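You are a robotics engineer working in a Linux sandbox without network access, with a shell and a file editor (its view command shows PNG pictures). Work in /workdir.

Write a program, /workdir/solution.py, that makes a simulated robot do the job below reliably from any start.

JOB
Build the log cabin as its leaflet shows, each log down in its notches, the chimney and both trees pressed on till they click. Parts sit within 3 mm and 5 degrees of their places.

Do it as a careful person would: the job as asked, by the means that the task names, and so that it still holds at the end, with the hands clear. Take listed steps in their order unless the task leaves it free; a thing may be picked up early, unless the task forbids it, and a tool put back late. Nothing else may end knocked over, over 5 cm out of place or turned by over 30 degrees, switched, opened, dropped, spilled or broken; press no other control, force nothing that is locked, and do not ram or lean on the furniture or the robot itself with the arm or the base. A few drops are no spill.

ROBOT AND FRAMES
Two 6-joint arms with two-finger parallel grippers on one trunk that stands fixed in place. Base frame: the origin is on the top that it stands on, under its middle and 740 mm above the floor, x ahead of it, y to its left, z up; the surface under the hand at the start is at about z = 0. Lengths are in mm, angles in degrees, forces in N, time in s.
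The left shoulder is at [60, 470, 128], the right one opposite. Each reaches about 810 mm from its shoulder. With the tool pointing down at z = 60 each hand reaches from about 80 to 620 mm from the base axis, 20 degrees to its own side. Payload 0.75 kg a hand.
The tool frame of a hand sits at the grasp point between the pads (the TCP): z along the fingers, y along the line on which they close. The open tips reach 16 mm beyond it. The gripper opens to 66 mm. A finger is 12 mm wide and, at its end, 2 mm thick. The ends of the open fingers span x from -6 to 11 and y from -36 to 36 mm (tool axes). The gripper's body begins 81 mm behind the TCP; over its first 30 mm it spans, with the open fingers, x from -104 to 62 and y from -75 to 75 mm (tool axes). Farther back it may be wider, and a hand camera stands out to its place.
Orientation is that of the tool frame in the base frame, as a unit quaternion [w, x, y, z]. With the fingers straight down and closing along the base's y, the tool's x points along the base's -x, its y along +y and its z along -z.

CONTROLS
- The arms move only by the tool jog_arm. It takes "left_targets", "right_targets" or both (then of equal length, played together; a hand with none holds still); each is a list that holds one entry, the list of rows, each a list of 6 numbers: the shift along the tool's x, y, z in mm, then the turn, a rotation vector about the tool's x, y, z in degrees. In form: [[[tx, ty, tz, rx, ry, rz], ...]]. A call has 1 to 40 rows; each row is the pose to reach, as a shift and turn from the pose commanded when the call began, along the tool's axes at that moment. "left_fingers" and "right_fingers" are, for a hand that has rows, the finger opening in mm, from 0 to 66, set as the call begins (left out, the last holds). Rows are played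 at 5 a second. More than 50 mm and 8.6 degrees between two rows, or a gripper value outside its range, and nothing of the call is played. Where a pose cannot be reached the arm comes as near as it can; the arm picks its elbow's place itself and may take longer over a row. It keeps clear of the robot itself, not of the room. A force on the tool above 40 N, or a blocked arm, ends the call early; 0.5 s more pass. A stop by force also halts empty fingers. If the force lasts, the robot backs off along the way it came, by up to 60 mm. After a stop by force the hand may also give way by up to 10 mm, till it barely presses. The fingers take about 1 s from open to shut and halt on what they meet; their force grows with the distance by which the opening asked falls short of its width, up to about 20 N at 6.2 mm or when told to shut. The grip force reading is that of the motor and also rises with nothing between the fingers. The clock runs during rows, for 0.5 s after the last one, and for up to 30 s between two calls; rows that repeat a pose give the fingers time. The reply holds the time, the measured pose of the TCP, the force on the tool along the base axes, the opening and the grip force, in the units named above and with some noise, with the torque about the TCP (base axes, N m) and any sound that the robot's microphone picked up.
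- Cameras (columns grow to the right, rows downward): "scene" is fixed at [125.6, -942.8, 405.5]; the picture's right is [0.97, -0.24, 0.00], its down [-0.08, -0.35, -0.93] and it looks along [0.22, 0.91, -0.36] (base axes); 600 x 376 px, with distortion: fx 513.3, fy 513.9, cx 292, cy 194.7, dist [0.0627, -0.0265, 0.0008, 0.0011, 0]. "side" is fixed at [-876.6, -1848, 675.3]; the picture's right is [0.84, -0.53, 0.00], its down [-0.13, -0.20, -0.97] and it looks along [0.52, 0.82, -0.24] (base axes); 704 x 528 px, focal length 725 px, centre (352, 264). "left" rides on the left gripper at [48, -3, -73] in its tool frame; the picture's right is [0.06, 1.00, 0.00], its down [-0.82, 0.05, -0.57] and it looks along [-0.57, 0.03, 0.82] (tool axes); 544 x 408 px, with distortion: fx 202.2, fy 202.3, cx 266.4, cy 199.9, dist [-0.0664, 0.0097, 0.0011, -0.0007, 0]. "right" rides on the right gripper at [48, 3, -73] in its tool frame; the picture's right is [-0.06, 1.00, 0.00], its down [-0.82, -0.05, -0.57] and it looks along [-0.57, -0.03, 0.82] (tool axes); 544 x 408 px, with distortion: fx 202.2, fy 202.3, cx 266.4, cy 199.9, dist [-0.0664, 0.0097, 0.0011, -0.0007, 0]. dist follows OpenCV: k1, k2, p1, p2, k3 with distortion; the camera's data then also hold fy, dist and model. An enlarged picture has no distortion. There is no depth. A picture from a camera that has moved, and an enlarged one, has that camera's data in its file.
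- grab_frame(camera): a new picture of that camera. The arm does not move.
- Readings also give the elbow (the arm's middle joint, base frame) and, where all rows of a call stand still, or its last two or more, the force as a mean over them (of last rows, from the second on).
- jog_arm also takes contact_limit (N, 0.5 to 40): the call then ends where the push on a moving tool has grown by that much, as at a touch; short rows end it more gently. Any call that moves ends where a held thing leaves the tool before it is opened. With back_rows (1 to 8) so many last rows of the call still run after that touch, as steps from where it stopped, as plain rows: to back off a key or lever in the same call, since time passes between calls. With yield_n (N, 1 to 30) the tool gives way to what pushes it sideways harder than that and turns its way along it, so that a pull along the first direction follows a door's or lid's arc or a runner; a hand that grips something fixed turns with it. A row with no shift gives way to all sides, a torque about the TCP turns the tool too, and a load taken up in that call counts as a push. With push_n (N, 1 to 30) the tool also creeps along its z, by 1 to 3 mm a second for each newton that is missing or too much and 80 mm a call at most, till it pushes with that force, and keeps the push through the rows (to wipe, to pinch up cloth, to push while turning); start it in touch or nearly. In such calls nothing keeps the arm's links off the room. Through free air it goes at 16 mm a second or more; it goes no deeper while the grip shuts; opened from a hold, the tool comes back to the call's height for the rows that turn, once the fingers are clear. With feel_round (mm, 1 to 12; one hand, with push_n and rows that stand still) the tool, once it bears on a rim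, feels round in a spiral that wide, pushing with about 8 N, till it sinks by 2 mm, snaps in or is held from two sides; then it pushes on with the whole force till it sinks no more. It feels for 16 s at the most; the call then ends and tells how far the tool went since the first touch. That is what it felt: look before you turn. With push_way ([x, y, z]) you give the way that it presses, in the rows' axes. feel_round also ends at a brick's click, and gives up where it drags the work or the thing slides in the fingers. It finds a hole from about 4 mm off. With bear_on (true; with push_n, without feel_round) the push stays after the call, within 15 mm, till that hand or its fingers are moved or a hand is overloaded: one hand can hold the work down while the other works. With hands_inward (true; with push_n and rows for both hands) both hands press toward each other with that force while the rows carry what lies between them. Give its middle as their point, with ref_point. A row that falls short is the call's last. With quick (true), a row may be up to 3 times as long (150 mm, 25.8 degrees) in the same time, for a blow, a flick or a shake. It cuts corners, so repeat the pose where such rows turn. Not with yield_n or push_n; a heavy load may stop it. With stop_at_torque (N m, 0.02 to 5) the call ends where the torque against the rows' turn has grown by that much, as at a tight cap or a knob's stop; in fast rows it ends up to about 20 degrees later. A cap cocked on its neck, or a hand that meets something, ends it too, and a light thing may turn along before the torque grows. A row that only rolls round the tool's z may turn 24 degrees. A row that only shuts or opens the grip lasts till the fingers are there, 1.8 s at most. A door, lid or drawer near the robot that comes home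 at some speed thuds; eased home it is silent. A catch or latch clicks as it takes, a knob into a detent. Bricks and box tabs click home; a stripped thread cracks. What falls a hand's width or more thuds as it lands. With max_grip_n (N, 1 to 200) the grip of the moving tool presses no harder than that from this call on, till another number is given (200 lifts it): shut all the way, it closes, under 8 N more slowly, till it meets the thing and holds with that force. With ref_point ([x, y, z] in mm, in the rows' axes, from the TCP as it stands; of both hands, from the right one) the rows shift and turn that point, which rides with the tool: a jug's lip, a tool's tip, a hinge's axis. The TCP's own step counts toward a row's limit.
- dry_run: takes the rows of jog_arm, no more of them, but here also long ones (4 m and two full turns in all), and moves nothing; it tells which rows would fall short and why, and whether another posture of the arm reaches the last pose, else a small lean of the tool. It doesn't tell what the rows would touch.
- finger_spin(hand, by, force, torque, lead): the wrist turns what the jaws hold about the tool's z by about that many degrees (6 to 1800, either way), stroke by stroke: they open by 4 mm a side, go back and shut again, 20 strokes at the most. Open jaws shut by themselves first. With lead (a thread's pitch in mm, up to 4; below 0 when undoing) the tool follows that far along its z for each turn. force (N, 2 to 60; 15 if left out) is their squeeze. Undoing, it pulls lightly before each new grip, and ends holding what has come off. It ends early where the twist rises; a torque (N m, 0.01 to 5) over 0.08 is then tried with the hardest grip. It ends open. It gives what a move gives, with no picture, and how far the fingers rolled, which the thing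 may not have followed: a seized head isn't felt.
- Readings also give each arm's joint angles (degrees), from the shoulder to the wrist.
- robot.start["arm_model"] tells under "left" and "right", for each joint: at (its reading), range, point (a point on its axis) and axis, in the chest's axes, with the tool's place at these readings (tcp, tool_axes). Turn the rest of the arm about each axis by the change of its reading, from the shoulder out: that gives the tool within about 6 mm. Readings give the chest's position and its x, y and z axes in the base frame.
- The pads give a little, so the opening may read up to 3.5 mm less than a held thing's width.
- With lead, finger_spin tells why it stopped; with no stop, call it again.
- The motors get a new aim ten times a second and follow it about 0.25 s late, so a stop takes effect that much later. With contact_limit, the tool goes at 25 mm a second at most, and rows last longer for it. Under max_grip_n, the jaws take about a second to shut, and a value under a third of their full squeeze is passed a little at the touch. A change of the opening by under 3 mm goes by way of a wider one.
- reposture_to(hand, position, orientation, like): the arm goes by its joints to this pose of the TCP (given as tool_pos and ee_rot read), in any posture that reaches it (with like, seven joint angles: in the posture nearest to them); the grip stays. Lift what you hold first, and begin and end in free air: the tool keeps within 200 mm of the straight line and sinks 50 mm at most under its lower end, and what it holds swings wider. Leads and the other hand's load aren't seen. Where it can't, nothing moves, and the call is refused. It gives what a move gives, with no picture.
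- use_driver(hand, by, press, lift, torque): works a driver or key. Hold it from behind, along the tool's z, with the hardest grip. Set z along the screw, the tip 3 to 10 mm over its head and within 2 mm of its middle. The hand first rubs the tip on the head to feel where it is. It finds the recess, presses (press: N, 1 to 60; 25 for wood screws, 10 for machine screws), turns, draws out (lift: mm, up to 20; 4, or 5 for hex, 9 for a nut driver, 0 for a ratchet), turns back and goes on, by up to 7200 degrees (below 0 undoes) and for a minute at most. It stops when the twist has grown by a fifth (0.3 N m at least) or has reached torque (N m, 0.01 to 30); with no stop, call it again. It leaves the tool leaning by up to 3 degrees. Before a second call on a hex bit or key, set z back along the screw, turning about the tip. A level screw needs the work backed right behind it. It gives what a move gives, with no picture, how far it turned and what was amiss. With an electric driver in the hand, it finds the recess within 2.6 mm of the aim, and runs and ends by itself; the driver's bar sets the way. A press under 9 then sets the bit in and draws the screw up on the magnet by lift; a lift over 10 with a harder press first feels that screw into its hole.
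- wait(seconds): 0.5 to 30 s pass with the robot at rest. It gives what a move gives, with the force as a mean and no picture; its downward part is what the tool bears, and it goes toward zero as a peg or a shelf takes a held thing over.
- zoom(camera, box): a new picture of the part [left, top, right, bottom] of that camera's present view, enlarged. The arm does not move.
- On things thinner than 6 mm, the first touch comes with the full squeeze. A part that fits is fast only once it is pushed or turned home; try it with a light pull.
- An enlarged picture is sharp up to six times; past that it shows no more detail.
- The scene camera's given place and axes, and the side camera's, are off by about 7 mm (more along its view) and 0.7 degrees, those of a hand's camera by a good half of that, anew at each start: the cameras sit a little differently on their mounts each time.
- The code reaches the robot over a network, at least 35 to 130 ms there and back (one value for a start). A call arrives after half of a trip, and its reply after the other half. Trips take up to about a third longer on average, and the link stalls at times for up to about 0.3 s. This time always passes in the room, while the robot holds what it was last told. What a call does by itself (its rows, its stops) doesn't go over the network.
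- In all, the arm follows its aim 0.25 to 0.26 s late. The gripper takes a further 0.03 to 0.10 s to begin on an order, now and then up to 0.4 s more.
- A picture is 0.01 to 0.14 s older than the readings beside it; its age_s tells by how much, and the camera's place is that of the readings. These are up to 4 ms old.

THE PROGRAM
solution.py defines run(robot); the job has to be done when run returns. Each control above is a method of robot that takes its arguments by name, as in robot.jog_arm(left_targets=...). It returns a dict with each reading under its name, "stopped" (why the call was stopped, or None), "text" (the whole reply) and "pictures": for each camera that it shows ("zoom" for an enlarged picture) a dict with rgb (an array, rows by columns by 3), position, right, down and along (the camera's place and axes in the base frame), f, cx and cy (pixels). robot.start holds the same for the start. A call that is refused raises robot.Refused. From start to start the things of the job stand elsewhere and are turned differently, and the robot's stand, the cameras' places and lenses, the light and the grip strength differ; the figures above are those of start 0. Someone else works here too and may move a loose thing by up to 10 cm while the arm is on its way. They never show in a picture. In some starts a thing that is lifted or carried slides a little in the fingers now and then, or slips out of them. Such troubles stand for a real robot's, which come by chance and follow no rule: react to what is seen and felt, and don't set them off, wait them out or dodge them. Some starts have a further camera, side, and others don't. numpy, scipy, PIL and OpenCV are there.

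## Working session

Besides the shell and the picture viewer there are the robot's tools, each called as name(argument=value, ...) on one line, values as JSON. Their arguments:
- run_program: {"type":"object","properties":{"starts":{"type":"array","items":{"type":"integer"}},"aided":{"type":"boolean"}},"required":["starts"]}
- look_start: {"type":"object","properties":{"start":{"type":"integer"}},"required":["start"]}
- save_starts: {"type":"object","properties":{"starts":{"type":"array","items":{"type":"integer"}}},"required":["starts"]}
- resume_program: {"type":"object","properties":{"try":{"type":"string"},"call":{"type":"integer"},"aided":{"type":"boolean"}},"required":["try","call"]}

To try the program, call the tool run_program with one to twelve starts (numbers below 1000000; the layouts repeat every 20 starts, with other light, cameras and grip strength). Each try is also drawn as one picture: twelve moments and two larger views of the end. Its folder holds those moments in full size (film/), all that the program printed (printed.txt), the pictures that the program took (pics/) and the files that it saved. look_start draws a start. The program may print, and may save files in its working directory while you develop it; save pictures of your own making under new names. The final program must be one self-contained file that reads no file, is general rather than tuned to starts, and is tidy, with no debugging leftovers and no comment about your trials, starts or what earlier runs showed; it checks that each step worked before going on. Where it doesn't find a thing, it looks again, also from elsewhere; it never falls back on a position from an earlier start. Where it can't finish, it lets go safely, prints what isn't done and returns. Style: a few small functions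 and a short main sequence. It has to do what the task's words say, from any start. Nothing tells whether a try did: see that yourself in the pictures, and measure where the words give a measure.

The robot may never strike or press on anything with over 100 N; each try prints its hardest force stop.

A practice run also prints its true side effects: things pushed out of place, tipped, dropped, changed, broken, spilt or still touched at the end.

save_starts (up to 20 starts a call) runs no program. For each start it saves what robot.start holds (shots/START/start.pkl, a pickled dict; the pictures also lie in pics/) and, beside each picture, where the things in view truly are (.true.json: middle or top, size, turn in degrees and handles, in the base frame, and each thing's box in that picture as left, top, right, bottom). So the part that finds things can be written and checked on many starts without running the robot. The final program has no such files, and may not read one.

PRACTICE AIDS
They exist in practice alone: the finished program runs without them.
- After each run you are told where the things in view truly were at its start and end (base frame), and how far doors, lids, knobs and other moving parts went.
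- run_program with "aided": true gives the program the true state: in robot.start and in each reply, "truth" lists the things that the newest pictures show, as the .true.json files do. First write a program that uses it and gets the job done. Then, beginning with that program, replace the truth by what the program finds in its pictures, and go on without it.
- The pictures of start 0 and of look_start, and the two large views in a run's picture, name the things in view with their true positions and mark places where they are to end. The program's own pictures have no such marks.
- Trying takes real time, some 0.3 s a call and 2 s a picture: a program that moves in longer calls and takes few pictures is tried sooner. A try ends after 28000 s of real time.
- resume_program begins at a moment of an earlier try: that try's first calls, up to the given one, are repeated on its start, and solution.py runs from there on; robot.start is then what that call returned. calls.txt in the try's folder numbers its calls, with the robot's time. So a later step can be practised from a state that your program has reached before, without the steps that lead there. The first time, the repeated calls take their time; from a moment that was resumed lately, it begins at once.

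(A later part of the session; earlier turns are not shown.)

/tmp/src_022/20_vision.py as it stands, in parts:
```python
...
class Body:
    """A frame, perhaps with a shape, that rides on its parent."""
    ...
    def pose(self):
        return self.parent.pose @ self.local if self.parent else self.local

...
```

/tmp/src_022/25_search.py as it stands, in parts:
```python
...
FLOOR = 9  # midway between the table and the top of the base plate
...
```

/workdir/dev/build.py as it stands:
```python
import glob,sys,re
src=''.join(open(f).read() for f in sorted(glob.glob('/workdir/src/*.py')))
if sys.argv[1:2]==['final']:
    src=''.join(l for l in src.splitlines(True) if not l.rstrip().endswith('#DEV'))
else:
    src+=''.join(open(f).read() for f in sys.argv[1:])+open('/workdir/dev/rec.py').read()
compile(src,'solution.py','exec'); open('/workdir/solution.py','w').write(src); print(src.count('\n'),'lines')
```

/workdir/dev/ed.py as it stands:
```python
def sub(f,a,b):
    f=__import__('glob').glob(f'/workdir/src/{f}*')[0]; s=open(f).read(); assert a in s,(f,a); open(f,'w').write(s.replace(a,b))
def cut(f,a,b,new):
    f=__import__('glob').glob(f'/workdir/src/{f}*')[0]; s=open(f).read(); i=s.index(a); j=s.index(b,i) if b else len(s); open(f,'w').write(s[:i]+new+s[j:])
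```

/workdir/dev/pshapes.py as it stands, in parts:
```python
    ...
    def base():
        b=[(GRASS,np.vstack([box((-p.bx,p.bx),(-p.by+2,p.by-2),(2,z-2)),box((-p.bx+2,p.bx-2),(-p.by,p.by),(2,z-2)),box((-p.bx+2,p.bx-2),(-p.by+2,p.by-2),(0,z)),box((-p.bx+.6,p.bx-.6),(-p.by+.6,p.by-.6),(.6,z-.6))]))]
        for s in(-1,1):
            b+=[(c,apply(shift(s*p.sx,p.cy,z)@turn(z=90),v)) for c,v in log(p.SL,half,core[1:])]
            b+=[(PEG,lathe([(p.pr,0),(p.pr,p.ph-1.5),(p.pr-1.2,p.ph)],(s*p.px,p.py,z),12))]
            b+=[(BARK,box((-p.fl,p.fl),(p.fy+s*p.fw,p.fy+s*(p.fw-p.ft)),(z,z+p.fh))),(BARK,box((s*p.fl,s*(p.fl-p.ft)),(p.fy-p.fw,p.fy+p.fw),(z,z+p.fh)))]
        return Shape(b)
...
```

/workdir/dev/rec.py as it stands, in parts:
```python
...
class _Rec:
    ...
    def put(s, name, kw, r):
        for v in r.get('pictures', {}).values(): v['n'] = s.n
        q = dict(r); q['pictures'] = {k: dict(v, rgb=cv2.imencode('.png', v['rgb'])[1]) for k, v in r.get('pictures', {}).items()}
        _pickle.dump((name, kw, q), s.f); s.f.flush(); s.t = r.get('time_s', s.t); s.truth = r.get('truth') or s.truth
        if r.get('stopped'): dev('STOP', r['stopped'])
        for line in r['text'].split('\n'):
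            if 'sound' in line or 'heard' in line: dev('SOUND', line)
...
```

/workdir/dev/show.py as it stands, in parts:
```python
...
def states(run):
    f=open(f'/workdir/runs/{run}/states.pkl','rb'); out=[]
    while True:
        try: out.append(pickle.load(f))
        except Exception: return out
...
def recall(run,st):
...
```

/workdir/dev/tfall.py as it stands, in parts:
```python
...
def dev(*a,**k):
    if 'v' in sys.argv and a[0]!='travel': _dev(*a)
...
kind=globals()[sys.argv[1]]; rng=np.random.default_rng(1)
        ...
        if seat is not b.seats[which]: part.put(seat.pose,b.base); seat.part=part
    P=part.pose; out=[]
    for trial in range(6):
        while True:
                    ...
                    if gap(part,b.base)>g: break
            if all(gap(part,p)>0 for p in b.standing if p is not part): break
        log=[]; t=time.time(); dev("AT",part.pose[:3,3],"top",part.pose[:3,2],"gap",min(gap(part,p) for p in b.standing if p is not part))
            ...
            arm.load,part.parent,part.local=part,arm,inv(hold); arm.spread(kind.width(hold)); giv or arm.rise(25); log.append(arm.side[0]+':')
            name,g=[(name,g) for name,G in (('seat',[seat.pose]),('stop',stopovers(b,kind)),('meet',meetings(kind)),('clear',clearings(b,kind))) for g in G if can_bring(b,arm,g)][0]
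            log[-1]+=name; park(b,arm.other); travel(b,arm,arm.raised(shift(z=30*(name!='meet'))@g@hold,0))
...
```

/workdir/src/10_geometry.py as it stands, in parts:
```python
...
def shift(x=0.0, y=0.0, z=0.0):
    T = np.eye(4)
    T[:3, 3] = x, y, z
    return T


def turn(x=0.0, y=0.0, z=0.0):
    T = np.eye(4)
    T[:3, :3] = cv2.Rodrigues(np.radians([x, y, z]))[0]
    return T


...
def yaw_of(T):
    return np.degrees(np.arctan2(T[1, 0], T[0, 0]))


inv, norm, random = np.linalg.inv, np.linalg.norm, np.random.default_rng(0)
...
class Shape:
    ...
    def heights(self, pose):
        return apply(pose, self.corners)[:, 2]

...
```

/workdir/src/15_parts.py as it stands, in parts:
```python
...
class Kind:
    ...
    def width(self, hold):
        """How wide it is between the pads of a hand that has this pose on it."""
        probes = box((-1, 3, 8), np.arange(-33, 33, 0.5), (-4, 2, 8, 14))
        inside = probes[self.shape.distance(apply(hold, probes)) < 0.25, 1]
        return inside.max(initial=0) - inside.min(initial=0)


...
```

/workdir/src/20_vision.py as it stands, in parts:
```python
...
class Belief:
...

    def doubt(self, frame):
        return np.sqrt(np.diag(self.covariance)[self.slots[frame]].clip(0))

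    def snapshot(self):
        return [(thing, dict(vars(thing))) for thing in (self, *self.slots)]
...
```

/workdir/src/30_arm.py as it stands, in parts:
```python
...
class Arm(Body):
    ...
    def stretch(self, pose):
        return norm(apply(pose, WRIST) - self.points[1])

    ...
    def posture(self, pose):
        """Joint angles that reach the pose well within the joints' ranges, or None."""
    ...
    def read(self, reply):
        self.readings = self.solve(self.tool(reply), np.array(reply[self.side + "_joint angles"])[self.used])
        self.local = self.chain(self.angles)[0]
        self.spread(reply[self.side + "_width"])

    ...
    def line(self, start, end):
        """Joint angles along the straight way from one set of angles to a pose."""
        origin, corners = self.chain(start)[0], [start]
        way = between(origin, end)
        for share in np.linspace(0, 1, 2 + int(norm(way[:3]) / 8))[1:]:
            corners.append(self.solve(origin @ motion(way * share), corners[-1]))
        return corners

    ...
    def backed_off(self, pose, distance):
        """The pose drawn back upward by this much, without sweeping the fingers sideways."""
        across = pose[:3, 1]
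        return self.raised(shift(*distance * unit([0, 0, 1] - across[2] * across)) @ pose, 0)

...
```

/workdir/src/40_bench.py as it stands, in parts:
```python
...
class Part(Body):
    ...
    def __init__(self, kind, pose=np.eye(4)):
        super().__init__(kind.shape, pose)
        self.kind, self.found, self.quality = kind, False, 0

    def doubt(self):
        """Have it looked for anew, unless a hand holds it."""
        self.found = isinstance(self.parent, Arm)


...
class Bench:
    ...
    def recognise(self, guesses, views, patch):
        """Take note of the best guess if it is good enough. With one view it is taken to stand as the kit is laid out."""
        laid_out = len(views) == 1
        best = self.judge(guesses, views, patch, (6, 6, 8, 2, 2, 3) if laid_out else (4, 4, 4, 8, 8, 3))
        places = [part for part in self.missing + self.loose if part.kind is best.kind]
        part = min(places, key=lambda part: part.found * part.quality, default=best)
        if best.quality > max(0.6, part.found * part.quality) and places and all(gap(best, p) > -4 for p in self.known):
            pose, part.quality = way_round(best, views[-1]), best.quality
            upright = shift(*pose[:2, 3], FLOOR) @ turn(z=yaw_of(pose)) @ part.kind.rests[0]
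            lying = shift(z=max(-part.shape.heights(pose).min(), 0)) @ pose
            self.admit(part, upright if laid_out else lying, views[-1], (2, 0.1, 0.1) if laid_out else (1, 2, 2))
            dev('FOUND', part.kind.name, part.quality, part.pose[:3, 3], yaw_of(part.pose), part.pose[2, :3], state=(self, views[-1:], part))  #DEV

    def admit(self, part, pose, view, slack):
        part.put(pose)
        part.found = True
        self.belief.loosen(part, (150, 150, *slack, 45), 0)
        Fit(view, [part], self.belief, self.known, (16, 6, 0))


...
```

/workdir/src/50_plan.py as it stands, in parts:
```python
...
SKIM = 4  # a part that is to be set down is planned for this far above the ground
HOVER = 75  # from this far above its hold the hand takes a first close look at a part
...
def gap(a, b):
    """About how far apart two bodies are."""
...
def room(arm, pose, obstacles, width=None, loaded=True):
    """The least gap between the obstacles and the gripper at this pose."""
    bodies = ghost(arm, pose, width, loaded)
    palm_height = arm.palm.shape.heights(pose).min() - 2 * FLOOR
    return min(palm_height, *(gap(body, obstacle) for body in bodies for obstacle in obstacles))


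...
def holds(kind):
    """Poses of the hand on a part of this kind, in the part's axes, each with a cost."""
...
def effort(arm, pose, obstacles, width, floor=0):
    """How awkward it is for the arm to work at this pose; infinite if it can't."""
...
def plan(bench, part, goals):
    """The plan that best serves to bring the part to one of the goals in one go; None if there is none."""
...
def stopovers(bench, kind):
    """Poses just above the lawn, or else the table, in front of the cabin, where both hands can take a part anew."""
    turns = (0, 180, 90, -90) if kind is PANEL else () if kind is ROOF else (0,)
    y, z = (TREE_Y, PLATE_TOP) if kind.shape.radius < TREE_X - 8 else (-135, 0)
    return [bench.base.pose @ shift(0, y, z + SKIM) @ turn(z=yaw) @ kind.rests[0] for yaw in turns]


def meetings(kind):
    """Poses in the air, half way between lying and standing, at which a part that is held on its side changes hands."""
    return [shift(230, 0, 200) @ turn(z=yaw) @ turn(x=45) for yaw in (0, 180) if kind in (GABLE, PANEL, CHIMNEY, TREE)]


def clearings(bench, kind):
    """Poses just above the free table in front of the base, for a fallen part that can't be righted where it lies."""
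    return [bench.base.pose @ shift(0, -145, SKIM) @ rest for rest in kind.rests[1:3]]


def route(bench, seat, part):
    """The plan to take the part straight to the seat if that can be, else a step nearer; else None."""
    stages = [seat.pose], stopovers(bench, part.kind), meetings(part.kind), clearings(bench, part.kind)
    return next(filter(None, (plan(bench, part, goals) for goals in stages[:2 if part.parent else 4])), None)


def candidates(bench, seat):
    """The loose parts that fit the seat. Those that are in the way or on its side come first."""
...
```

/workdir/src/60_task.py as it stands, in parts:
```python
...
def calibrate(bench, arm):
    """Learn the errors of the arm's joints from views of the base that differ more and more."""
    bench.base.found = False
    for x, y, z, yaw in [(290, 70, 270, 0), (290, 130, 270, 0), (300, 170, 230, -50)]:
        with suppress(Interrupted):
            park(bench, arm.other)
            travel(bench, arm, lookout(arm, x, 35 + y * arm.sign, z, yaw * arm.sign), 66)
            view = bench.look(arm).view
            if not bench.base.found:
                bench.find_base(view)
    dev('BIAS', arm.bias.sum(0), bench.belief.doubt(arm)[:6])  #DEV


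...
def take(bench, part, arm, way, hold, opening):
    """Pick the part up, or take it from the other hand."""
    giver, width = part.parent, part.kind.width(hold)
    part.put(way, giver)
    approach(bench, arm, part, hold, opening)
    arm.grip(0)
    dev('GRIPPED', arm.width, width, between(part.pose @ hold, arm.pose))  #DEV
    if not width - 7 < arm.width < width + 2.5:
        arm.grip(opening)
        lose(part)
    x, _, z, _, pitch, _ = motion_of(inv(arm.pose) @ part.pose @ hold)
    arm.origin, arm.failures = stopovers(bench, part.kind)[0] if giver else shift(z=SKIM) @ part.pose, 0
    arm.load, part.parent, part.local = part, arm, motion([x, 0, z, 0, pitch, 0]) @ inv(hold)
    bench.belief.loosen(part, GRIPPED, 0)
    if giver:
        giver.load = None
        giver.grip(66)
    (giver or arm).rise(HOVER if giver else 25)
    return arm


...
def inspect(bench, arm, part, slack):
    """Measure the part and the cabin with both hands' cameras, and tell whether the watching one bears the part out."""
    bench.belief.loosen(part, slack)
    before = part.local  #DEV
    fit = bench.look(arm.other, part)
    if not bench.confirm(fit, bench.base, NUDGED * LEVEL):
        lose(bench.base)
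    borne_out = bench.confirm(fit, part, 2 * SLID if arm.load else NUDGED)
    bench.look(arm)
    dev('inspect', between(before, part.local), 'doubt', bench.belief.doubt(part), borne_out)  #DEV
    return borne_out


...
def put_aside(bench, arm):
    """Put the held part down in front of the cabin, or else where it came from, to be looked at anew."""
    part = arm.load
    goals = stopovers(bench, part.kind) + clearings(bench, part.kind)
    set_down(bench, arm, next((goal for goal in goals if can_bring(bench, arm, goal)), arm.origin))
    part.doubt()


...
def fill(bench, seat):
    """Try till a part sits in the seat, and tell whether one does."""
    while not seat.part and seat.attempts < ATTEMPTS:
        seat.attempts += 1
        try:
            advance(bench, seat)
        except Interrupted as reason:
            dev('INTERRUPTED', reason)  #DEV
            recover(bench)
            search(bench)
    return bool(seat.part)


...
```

View /tmp/m.png

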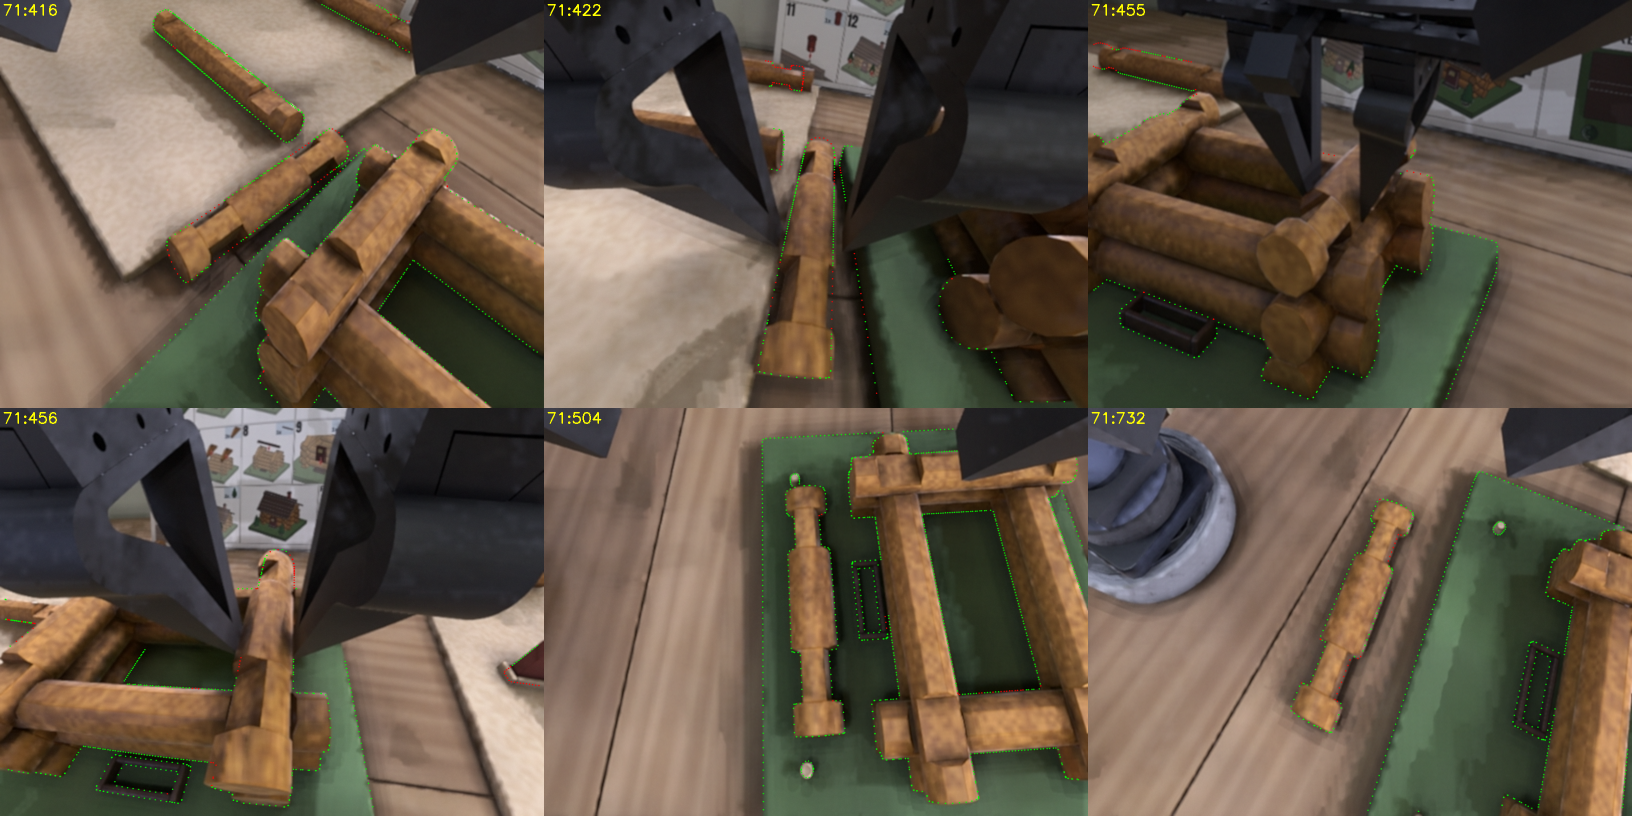

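```bash
cd /workdir; cat > /tmp/t.py <<'E'
import sys; sys.argv=['x']
exec(open('/workdir/dev/show.py').read())
run='025_start71'; S=states(run)
for n in (504,732):
    st=[s for s in S if s['n']<=n][-1]; b,views,part=recall(run,st)
    for a in b.arms: a.reaches=lambda p,w: True
    k=part.kind; print(n, part.pose[:3].round(2).tolist(), b.base.pose[:3,3])
    for name,G in [('lawn',stopovers(b,k))]+[(f'table {y} {yaw} rest{r}',[b.base.pose@shift(0,y,SKIM)@turn(z=yaw)@k.rests[r]]) for y in (-145,) for yaw in (0,30,-30) for r in (0,2,4,5,6)]:
        print(name,end=' '); 
        if not plan(b,part,G): print('none')
    others=[x for x in b.standing if x is not part]
    arm=b.arms[1]; g=stopovers(b,k)[0]
    for hold,c in holds(k):
        if abs(hold[0,2])<.01 and abs(hold[1,2])>.6 and abs(hold[1,2])<.8:
            p=g@hold; print(p[:3,2].round(2),p[:3,0].round(2),arm.posture(p) is not None,arm.posture(arm.backed_off(p,HOVER)) is not None,round(arm.stretch(p)),room(arm,p,others,k.width(hold)+8),effort(arm,p,others,k.width(hold)+8))
E
OMP_NUM_THREADS=1 python3 /tmp/t.py | cut -c1-170
```

```text
504 [[-0.11, -0.21, 0.97, 216.7], [0.99, -0.04, 0.1, 27.56], [0.02, 0.98, 0.22, 30.18]] [287.67  33.75   0.  ]
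lawn none
table -145 0 rest0 none
table -145 0 rest2 none
table -145 0 rest4 PLAN short log 42.60 right hold [3.25 11.2 4.07] 31.50 z [-.13 .00 -.99] [-.39 -.04 -.92] [70 41 63 7 78 -28] [71 41 70 21 80 150]
table -145 0 rest5 none
table -145 0 rest6 none
table -145 30 rest0 none
table -145 30 rest2 none
table -145 30 rest4 PLAN short log 44.06 right hold [3.25 11.2 4.07] 31.50 z [-.13 .00 -.99] [-.32 -.23 -.92] [70 41 63 7 78 -28] [74 49 55 14 95 127]
table -145 30 rest5 none
table -145 30 rest6 none
table -145 -30 rest0 none
table -145 -30 rest2 none
table -145 -30 rest4 PLAN short log 42.18 left hold [-3.25 11.2 4.07] 31.50 z [-.13 .00 -.99] [-.36 .16 -.92] [67 31 81 7 71 -19] [72 38 75 17 83 133]
table -145 -30 rest5 none
table -145 -30 rest6 none
[-0.72 -0.07 -0.69] [-0.1   0.99  0.  ] False True 594 -10.987360573595517 inf
[-0.72 -0.07 -0.69] [ 0.1  -0.99 -0.  ] False True 599 -10.987360573595515 inf
[ 0.72  0.07 -0.69] [-0.1   0.99  0.  ] False False 480 2.418928798144435 inf
[ 0.72  0.07 -0.69] [ 0.1  -0.99 -0.  ] False False 487 2.418928798144435 inf
732 [[-0.1, -0.15, 0.98, 148.24], [0.99, -0.07, 0.09, 19.24], [0.05, 0.99, 0.16, 12.65]] [290.28  33.07   0.  ]
lawn none
table -145 0 rest0 none
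table -145 0 rest2 none
table -145 0 rest4 PLAN short log 40.64 right hold [3.25 11.2 4.07] 37.50 z [-.19 .03 -.98] [-.39 -.04 -.92] [75 36 76 12 69 -25] [71 41 70 21 80 150]
table -145 0 rest5 none
table -145 0 rest6 none
table -145 30 rest0 none
table -145 30 rest2 none
table -145 30 rest4 PLAN short log 41.16 right hold [4.24 11.2 4.07] 39.00 z [-.17 -.14 -.97] [-.41 -.08 -.91] [77 43 63 8 84 -22] [71 44 65 21 85 123]
table -145 30 rest5 none
table -145 30 rest6 none
table -145 -30 rest0 none
table -145 -30 rest2 none
table -145 -30 rest4 PLAN short log 40.02 left hold [-3.25 11.2 4.07] 37.50 z [-.19 .03 -.98] [-.36 .16 -.92] [74 32 84 11 69 -14] [71 38 75 17 84 133]
table -145 -30 rest5 none
table -145 -30 rest6 none
[-0.72 -0.07 -0.69] [-0.1   0.99  0.  ] False True 594 -10.959983847802945 inf
[-0.72 -0.07 -0.69] [ 0.1  -0.99 -0.  ] False True 600 -10.981682081141205 inf
[ 0.72  0.07 -0.69] [-0.1   0.99  0.  ] False False 480 2.4189287981444494 inf
[ 0.72  0.07 -0.69] [ 0.1  -0.99 -0.  ] False False 486 2.418928798144428 inf
```

```bash
cd /workdir; cp -r src /tmp/src_025; cat > /tmp/e.py <<'E'
exec(open('/workdir/dev/ed.py').read())
sub('40','''        self.kind, self.found, self.quality = kind, False, 0
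''','''        self.kind, self.found, self.quality = kind, False, 0
        self.homes = []  # just above where it was laid out, if it was seen there
''')
sub('40','''(2, 0.1, 0.1) if laid_out else (1, 2, 2))
''','''(2, 0.1, 0.1) if laid_out else (1, 2, 2))
            part.homes = [shift(z=SKIM) @ part.pose] if laid_out else part.homes
''')
sub('50','''def clearings(bench, kind):''','''def free_homes(bench, part):
    """Where a part that has strayed can be put back as it was laid out."""
    return [home for home in part.homes if norm((home - part.pose)[:3, 3]) > 20
            and all(gap(Body(part.shape, home), body) > 5 for body in bench.standing if body is not part)]


def clearings(bench, kind):''')
sub('50','''    stages = [seat.pose], stopovers(bench, part.kind), meetings(part.kind), clearings(bench, part.kind)
    return next(filter(None, (plan(bench, part, goals) for goals in stages[:2 if part.parent else 4])), None)''','''    kind = part.kind
    stages = [seat.pose], stopovers(bench, kind), meetings(kind), free_homes(bench, part), clearings(bench, kind)
    return next(filter(None, (plan(bench, part, goals) for goals in stages[:2 if part.parent else None])), None)''')
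sub('60','''stopovers(bench, part.kind) + clearings(bench, part.kind)''','''stopovers(bench, part.kind) + free_homes(bench, part) + clearings(bench, part.kind)''')
s=open('/workdir/dev/tfall.py').read()
s=s.replace("P=part.pose; out=[]","P=part.pose; out=[]; part.homes=[shift(z=4)@P]")
s=s.replace("('clear',clearings","('home',free_homes(b,part)),('clear',clearings")
s=s.replace("            if all(gap(part,p)>0","            if 'front' in sys.argv: part.put(b.base.pose@shift(0,-145,0)@turn(z=rng.normal()*10)@kind.rests[1+trial%4])\n            if all(gap(part,p)>0")
s=s.replace("for trial in range(6)","for trial in range(4 if 'front' in sys.argv else 6)")
open('/workdir/dev/tfall.py','w').write(s)
E
python3 /tmp/e.py; ls shots | tr '\n' ' '; export OMP_NUM_THREADS=1; (python3 dev/tfall.py SHORT_LOG 11 0 3 5 front > /tmp/a.txt &  python3 dev/tfall.py LONG_LOG 11 0 3 5 front > /tmp/b.txt; wait); cat /tmp/a.txt /tmp/b.txt
```

```text
0 1 10 11 12 13 14 15 16 17 18 19 2 3 4 5 6 7 8 9 short log 11 r:seat(3) l:seat(7) l:push[  8. -60.]>r:push[-8. 60.]>l:push[  8. -60.]>r:push[-8. 60.]>l:push[  8. -60.]>r:push[-8. 60.]>l:push[  8. -60.](76) r:seat(5)
short log 0 r:seat(3) l:seat(10) r:seat(3) r:seat(6)
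short log 3 r:seat(3) l:seat(6) r:seat(2) r:seat(4)
short log 5 r:clear>r:seat(10) l:seat(6) r:seat(3) r:seat(5)
long log 11 r:seat(4) l:seat(9) r:push[-6. 60.]>l:push[  6. -60.]>r:push[-6. 60.]>l:push[  6. -60.]>r:push[-6. 60.]>l:push[  6. -60.]>r:push[-6. 60.](89) l:seat(5)
long log 0 l:seat(4) l:seat(8) l:seat>FAIL a pose is ou(3) l:seat(5)
long log 3 r:seat(3) l:seat(8) l:seat(4) r:seat(6)
long log 5 r:clear>l:seat(14) l:seat(8) l:seat(4) r:seat(5)
```

```bash
cd /workdir; cat > /tmp/e.py <<'E'
exec(open('/workdir/dev/ed.py').read())
sub('40','''        self.homes = []  # just above where it was laid out, if it was seen there
''','''        self.home = None  # the spot on which it was laid out
''')
cut('40','''            upright = shift(*pose[:2, 3], FLOOR)''','''            dev('FOUND\'''','''            if laid_out:
                part.home = shift(*pose[:2, 3], FLOOR) @ turn(z=yaw_of(pose))
                self.admit(part, part.home @ part.kind.rests[0], views[-1], (2, 0.1, 0.1))
            else:
                self.admit(part, shift(z=max(-part.shape.heights(pose).min(), 0)) @ pose, views[-1], (1, 2, 2))
''')
cut('50','def free_homes(','def candidates(','''def clearings(bench, part):
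    """Poses just above free ground elsewhere, in front of the base or at the part's home: upright ones, and fallen ones."""
    spots = [spot @ shift(z=SKIM) for spot in (bench.base.pose @ shift(0, -145), part.home)
             if spot is not None and norm((spot - part.pose)[:2, 3]) > 30]
    others = [body for body in bench.standing if body is not part]
    return [[spot @ rest for spot, rest in product(spots, rests)
             if all(gap(Body(part.shape, spot @ rest), body) > 3 for body in others)]
            for rests in (part.kind.rests[:1], part.kind.rests[1:3])]


def route(bench, seat, part):
    """The plan to take the part straight to the seat if that can be, else a step nearer; else None."""
    stages = [seat.pose], stopovers(bench, part.kind), meetings(part.kind), *clearings(bench, part)
    return next(filter(None, (plan(bench, part, goals) for goals in stages[:2 if part.parent else None])), None)


''')
sub('60','''stopovers(bench, part.kind) + free_homes(bench, part) + clearings(bench, part.kind)''','''sum(clearings(bench, part), stopovers(bench, part.kind))''')
s=open('/workdir/dev/tfall.py').read()
s=s.replace("part.homes=[shift(z=4)@P]","part.home=shift(*P[:2,3],9)@turn(z=yaw_of(P))")
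s=s.replace("('home',free_homes(b,part)),('clear',clearings(b,kind))","*zip(('home','clear'),clearings(b,part))")
s=s.replace("shift(0,-145,0)@turn(z=rng","shift(0,-138,0)@turn(z=rng")
open('/workdir/dev/tfall.py','w').write(s)
E
python3 /tmp/e.py; export OMP_NUM_THREADS=1; (python3 dev/tfall.py SHORT_LOG 11 0 5 front > /tmp/a.txt &  python3 dev/tfall.py LONG_LOG 11 0 5 front > /tmp/b.txt; wait); cat /tmp/a.txt /tmp/b.txt;  (python3 dev/tfall.py GABLE 11 0 > /tmp/a.txt &  python3 dev/tfall.py LONG_LOG 11 0 gap > /tmp/b.txt; wait); cat /tmp/a.txt /tmp/b.txt
```

```text
short log 11 l:clear>l:stop>r:seat(15) l:seat(10) l:clear>l:stop>r:seat(13) r:seat(5)
short log 0 l:push[-59.   9.]>r:seat(16) l:seat(8) r:seat(2) r:seat(5)
short log 5 l:push[-60.  -8.]>r:seat(13) l:seat(6) r:seat(3) r:seat(5)
long log 11 l:clear>l:seat(16) l:seat(10) l:clear>l:seat(13) l:seat(5)
long log 0 l:clear>l:seat(15) l:seat(8) l:seat>FAIL a pose is ou(3) l:seat(5)
long log 5 l:clear>l:seat(13) l:seat(6) l:seat(3) l:seat(5)
gable 11 r:meet>l:seat(3) r:meet>l:seat(2) r:meet>l:seat(2) r:meet>l:seat(2) r:meet>l:seat(2) r:meet>l:seat(2)
gable 0 r:meet>l:seat(2) r:meet>l:seat(3) r:meet>l:seat(3) r:meet>l:seat(2) r:meet>l:seat(2) r:meet>l:seat(2)
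long log 11 l:clear>l:seat(18) l:push[-60.  -4.]>l:seat(28) l:seat(8) l:seat(9) l:seat(4) l:push[-60.  -5.]>l:push[-60.  -5.]>l:seat(31)
long log 0 l:clear>l:seat(42) l:seat(3) l:clear>l:seat(42) l:seat(4) l:seat(6) l:push[-60.   5.]>l:push[-60.   5.]>l:seat(81)
```

```bash
cd /workdir; python3 - <<'E'
import glob,collections,numpy as np
d=collections.defaultdict(list)
for f in sorted(glob.glob('runs/01[6-9]*/dev.txt')+glob.glob('runs/02*/dev.txt')):
    k=None
    for l in open(f):
        w=l.split()
        if len(w)>3 and w[2]=='PLAN': k=w[3]
        if len(w)>3 and w[2]=='GRIPPED':
            try: d[k].append(float(w[3])-float(w[4]))
            except: pass
for k,v in d.items(): v=np.sort(v); print(k,len(v),v[:4].round(1),np.median(v).round(1),v[-7:].round(1))
E
```

```text
door 27 [-34.  -27.1  -1.3  -1.3] -1.2 [-1.  -1.  -1.  -1.  -0.9 -0.9 -0.7]
tree 50 [-1.9 -1.8 -1.7 -1.7] -1.4 [-0.2  0.   0.1  0.1  0.8  1.9  4.3]
long 127 [-2.4 -2.1 -1.9 -1.8] -0.6 [-0.1 -0.1 -0.1  0.   0.   0.1  0.5]
short 125 [-3.3 -3.  -2.  -1.9] -0.7 [0.  0.  0.  0.4 0.5 1.3 2.4]
gable 47 [-18.8  -5.2  -5.2  -5.1] -2.1 [-1.1 -0.9 -0.3 -0.2  0.   0.3  0.3]
ridge 14 [-2.  -1.9 -1.8 -1.7] -1.6 [-1.6 -1.4 -1.4 -1.4 -1.4 -1.3 -1.3]
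roof 12 [-2.  -1.9 -1.8 -1.7] -1.6 [-1.6 -1.5  0.1  0.2  0.2  0.3  0.3]
chimney 13 [-4.1 -4.  -3.9 -3.6] -3.2 [-3.2 -3.1 -3.1 -2.9 -2.8 -2.4 -1.2]
```

```bash
cd /workdir; ls runs/022_start57; cat runs/022_start57/printed.txt | head; cat dev/acc.py; cat dev/sum.py; cat dev/rec.py
```

```text
calls.txt
film
film.png
pics
printed.txt
solution.py
The cabin is built.
# acc.py 017 : true final offsets from the seats (x y z yaw tilt) and the program's estimates at release
exec(open('/workdir/dev/lib.py').read())
for d in sorted(glob.glob(f'/workdir/runs/{sys.argv[1]}*')):
    run=d.split('/')[-1]; last={}; B=None
    for n,k,r in load(run):
        T=[t for t in r.get('truth') or [] if 'centre' in t and t['name'] in KIND]
        for t in T:
            if t['name']=='cabin base': B=true_pose(t)
        for t in T:
            for i,(kind,place) in enumerate(LEAFLET):
                e=(inv(B)@true_pose(t))[:3,3]-place[:3,3]
                if KIND[t['name']][0] is kind and norm(e)<11: last[i]=np.r_[e,(t['yaw']-yaw_of(B)+45)%90-45,t.get('tilt',0)]
    print(run,' '.join(f"{norm(last[i][:3]):.1f}"+('!' if abs(last[i][3:]).max()>2 else '') if i in last else '-' for i in range(15)))
    if 'v' in sys.argv:
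        for i in last:
            if norm(last[i][:3])>2: print('   ',i,LEAFLET[i][0].name,_fmt(last[i]))
# compact summary of runs: usage sum.py 015 [keys]
import sys,glob,re
keys=sys.argv[2:] or ['INTERRUPTED','STOP','SOUND','CONFIRM']
for d in sorted(glob.glob(f'/workdir/runs/{sys.argv[1]}*')):
    L=open(d+'/dev.txt').read().splitlines(); print('==',d.split('/')[-1],L[-1][:10],'placed',sum('PLACED' in l for l in L))
    for l in L:
        if any(k in l for k in keys): print(l[:170])


# ---- development only
import pickle as _pickle, time as _time
class _Rec:
    def __init__(s, robot):
        s._r = robot; s.start = robot.start; s.Refused = robot.Refused; s.f = open('log.pkl', 'wb'); s.n = 0; s.t = 0
        s.txt = open('dev.txt', 'w'); s.states = open('states.pkl', 'wb'); s.truth = None
        s.put('start', {}, robot.start)
    def put(s, name, kw, r):
        for v in r.get('pictures', {}).values(): v['n'] = s.n
        q = dict(r); q['pictures'] = {k: dict(v, rgb=cv2.imencode('.png', v['rgb'])[1]) for k, v in r.get('pictures', {}).items()}
        _pickle.dump((name, kw, q), s.f); s.f.flush(); s.t = r.get('time_s', s.t); s.truth = r.get('truth') or s.truth
        if r.get('stopped'): dev('STOP', r['stopped'])
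        for line in r['text'].split('\n'):
            if 'sound' in line or 'heard' in line: dev('SOUND', line)
    def __getattr__(s, name):
        def call(**kw):
            r = getattr(s._r, name)(**kw); s.n += 1; s.put(name, kw, r); return r
        return call
np.set_printoptions(precision=2, suppress=True, linewidth=200)
def _fmt(a):
    if isinstance(a, np.ndarray): return '[' + ' '.join(f'{x:.3g}' if abs(x) >= 1 else f'{x:.2f}'.replace('0.', '.') for x in a.ravel().round(2)) + ']'
    return f'{a:.2f}' if isinstance(a, (float, np.floating)) else str(a)
def dev(*a, state=None):
    line = ' '.join([f'{REC.n:4d} {REC.t:4.0f}', *map(_fmt, a)]); print(line, file=REC.txt, flush=True)
    if a[0] == 'INTERRUPTED' and line[10:] != getattr(REC, '__dict__').get('said'): print(line[:110], flush=True); REC.said = line[10:]
    if state:
        bench, views, part = state
        _pickle.dump(dict(n=REC.n, base=bench.base.pose, part=bench.parts.index(part) if part in bench.parts else -1,
                          parts=[(p.kind.name, p.pose, 'base' if p.rides_on(bench.base) else next((a.side for a in bench.arms if a.load is p), None), p.found) for p in bench.parts], cov=bench.belief.covariance.astype('f4'),
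                          seats=[bench.parts.index(s.part) if s.part else -1 for s in bench.seats],
                          arms=[(a.pose, a.camera.local, a.width, a.colours, a.bias, a.readings) for a in bench.arms],
                          views=[(v.n, v.camera.pose) for v in views]), REC.states); REC.states.flush()
_view_init = View.__init__
def _vi(self, picture, *a): _view_init(self, picture, *a); self.n = picture.get('n')
View.__init__ = _vi
_run = run
def run(robot):
    global REC
    REC = _Rec(robot)
    _run(REC)
```

```bash
cd /workdir; cat > /tmp/e.py <<'E'
exec(open('/workdir/dev/ed.py').read())
sub('60','arm.width < width + 2.5','arm.width < width + 2.1')
sub('20','''    def doubt(self, frame):
        return np.sqrt(np.diag(self.covariance)[self.slots[frame]].clip(0))

''','')
sub('60',"arm.bias.sum(0), bench.belief.doubt(arm)[:6])","arm.bias.sum(0))")
sub('60',"'doubt', bench.belief.doubt(part), ","")
sub('60','''            dev('INTERRUPTED', reason)  #DEV
''','''            dev('INTERRUPTED', reason)  #DEV
            print(f"The step with a {seat.kind.name} is taken up again: {reason}")
''')
s=open('/workdir/dev/rec.py').read()
s=s.replace("    if a[0] == 'INTERRUPTED' and line[10:] != getattr(REC, '__dict__').get('said'): print(line[:110], flush=True); REC.said = line[10:]\n","")
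open('/workdir/dev/rec.py','w').write(s)
E
python3 /tmp/e.py; python3 dev/build.py
```

```text
1662 lines
```

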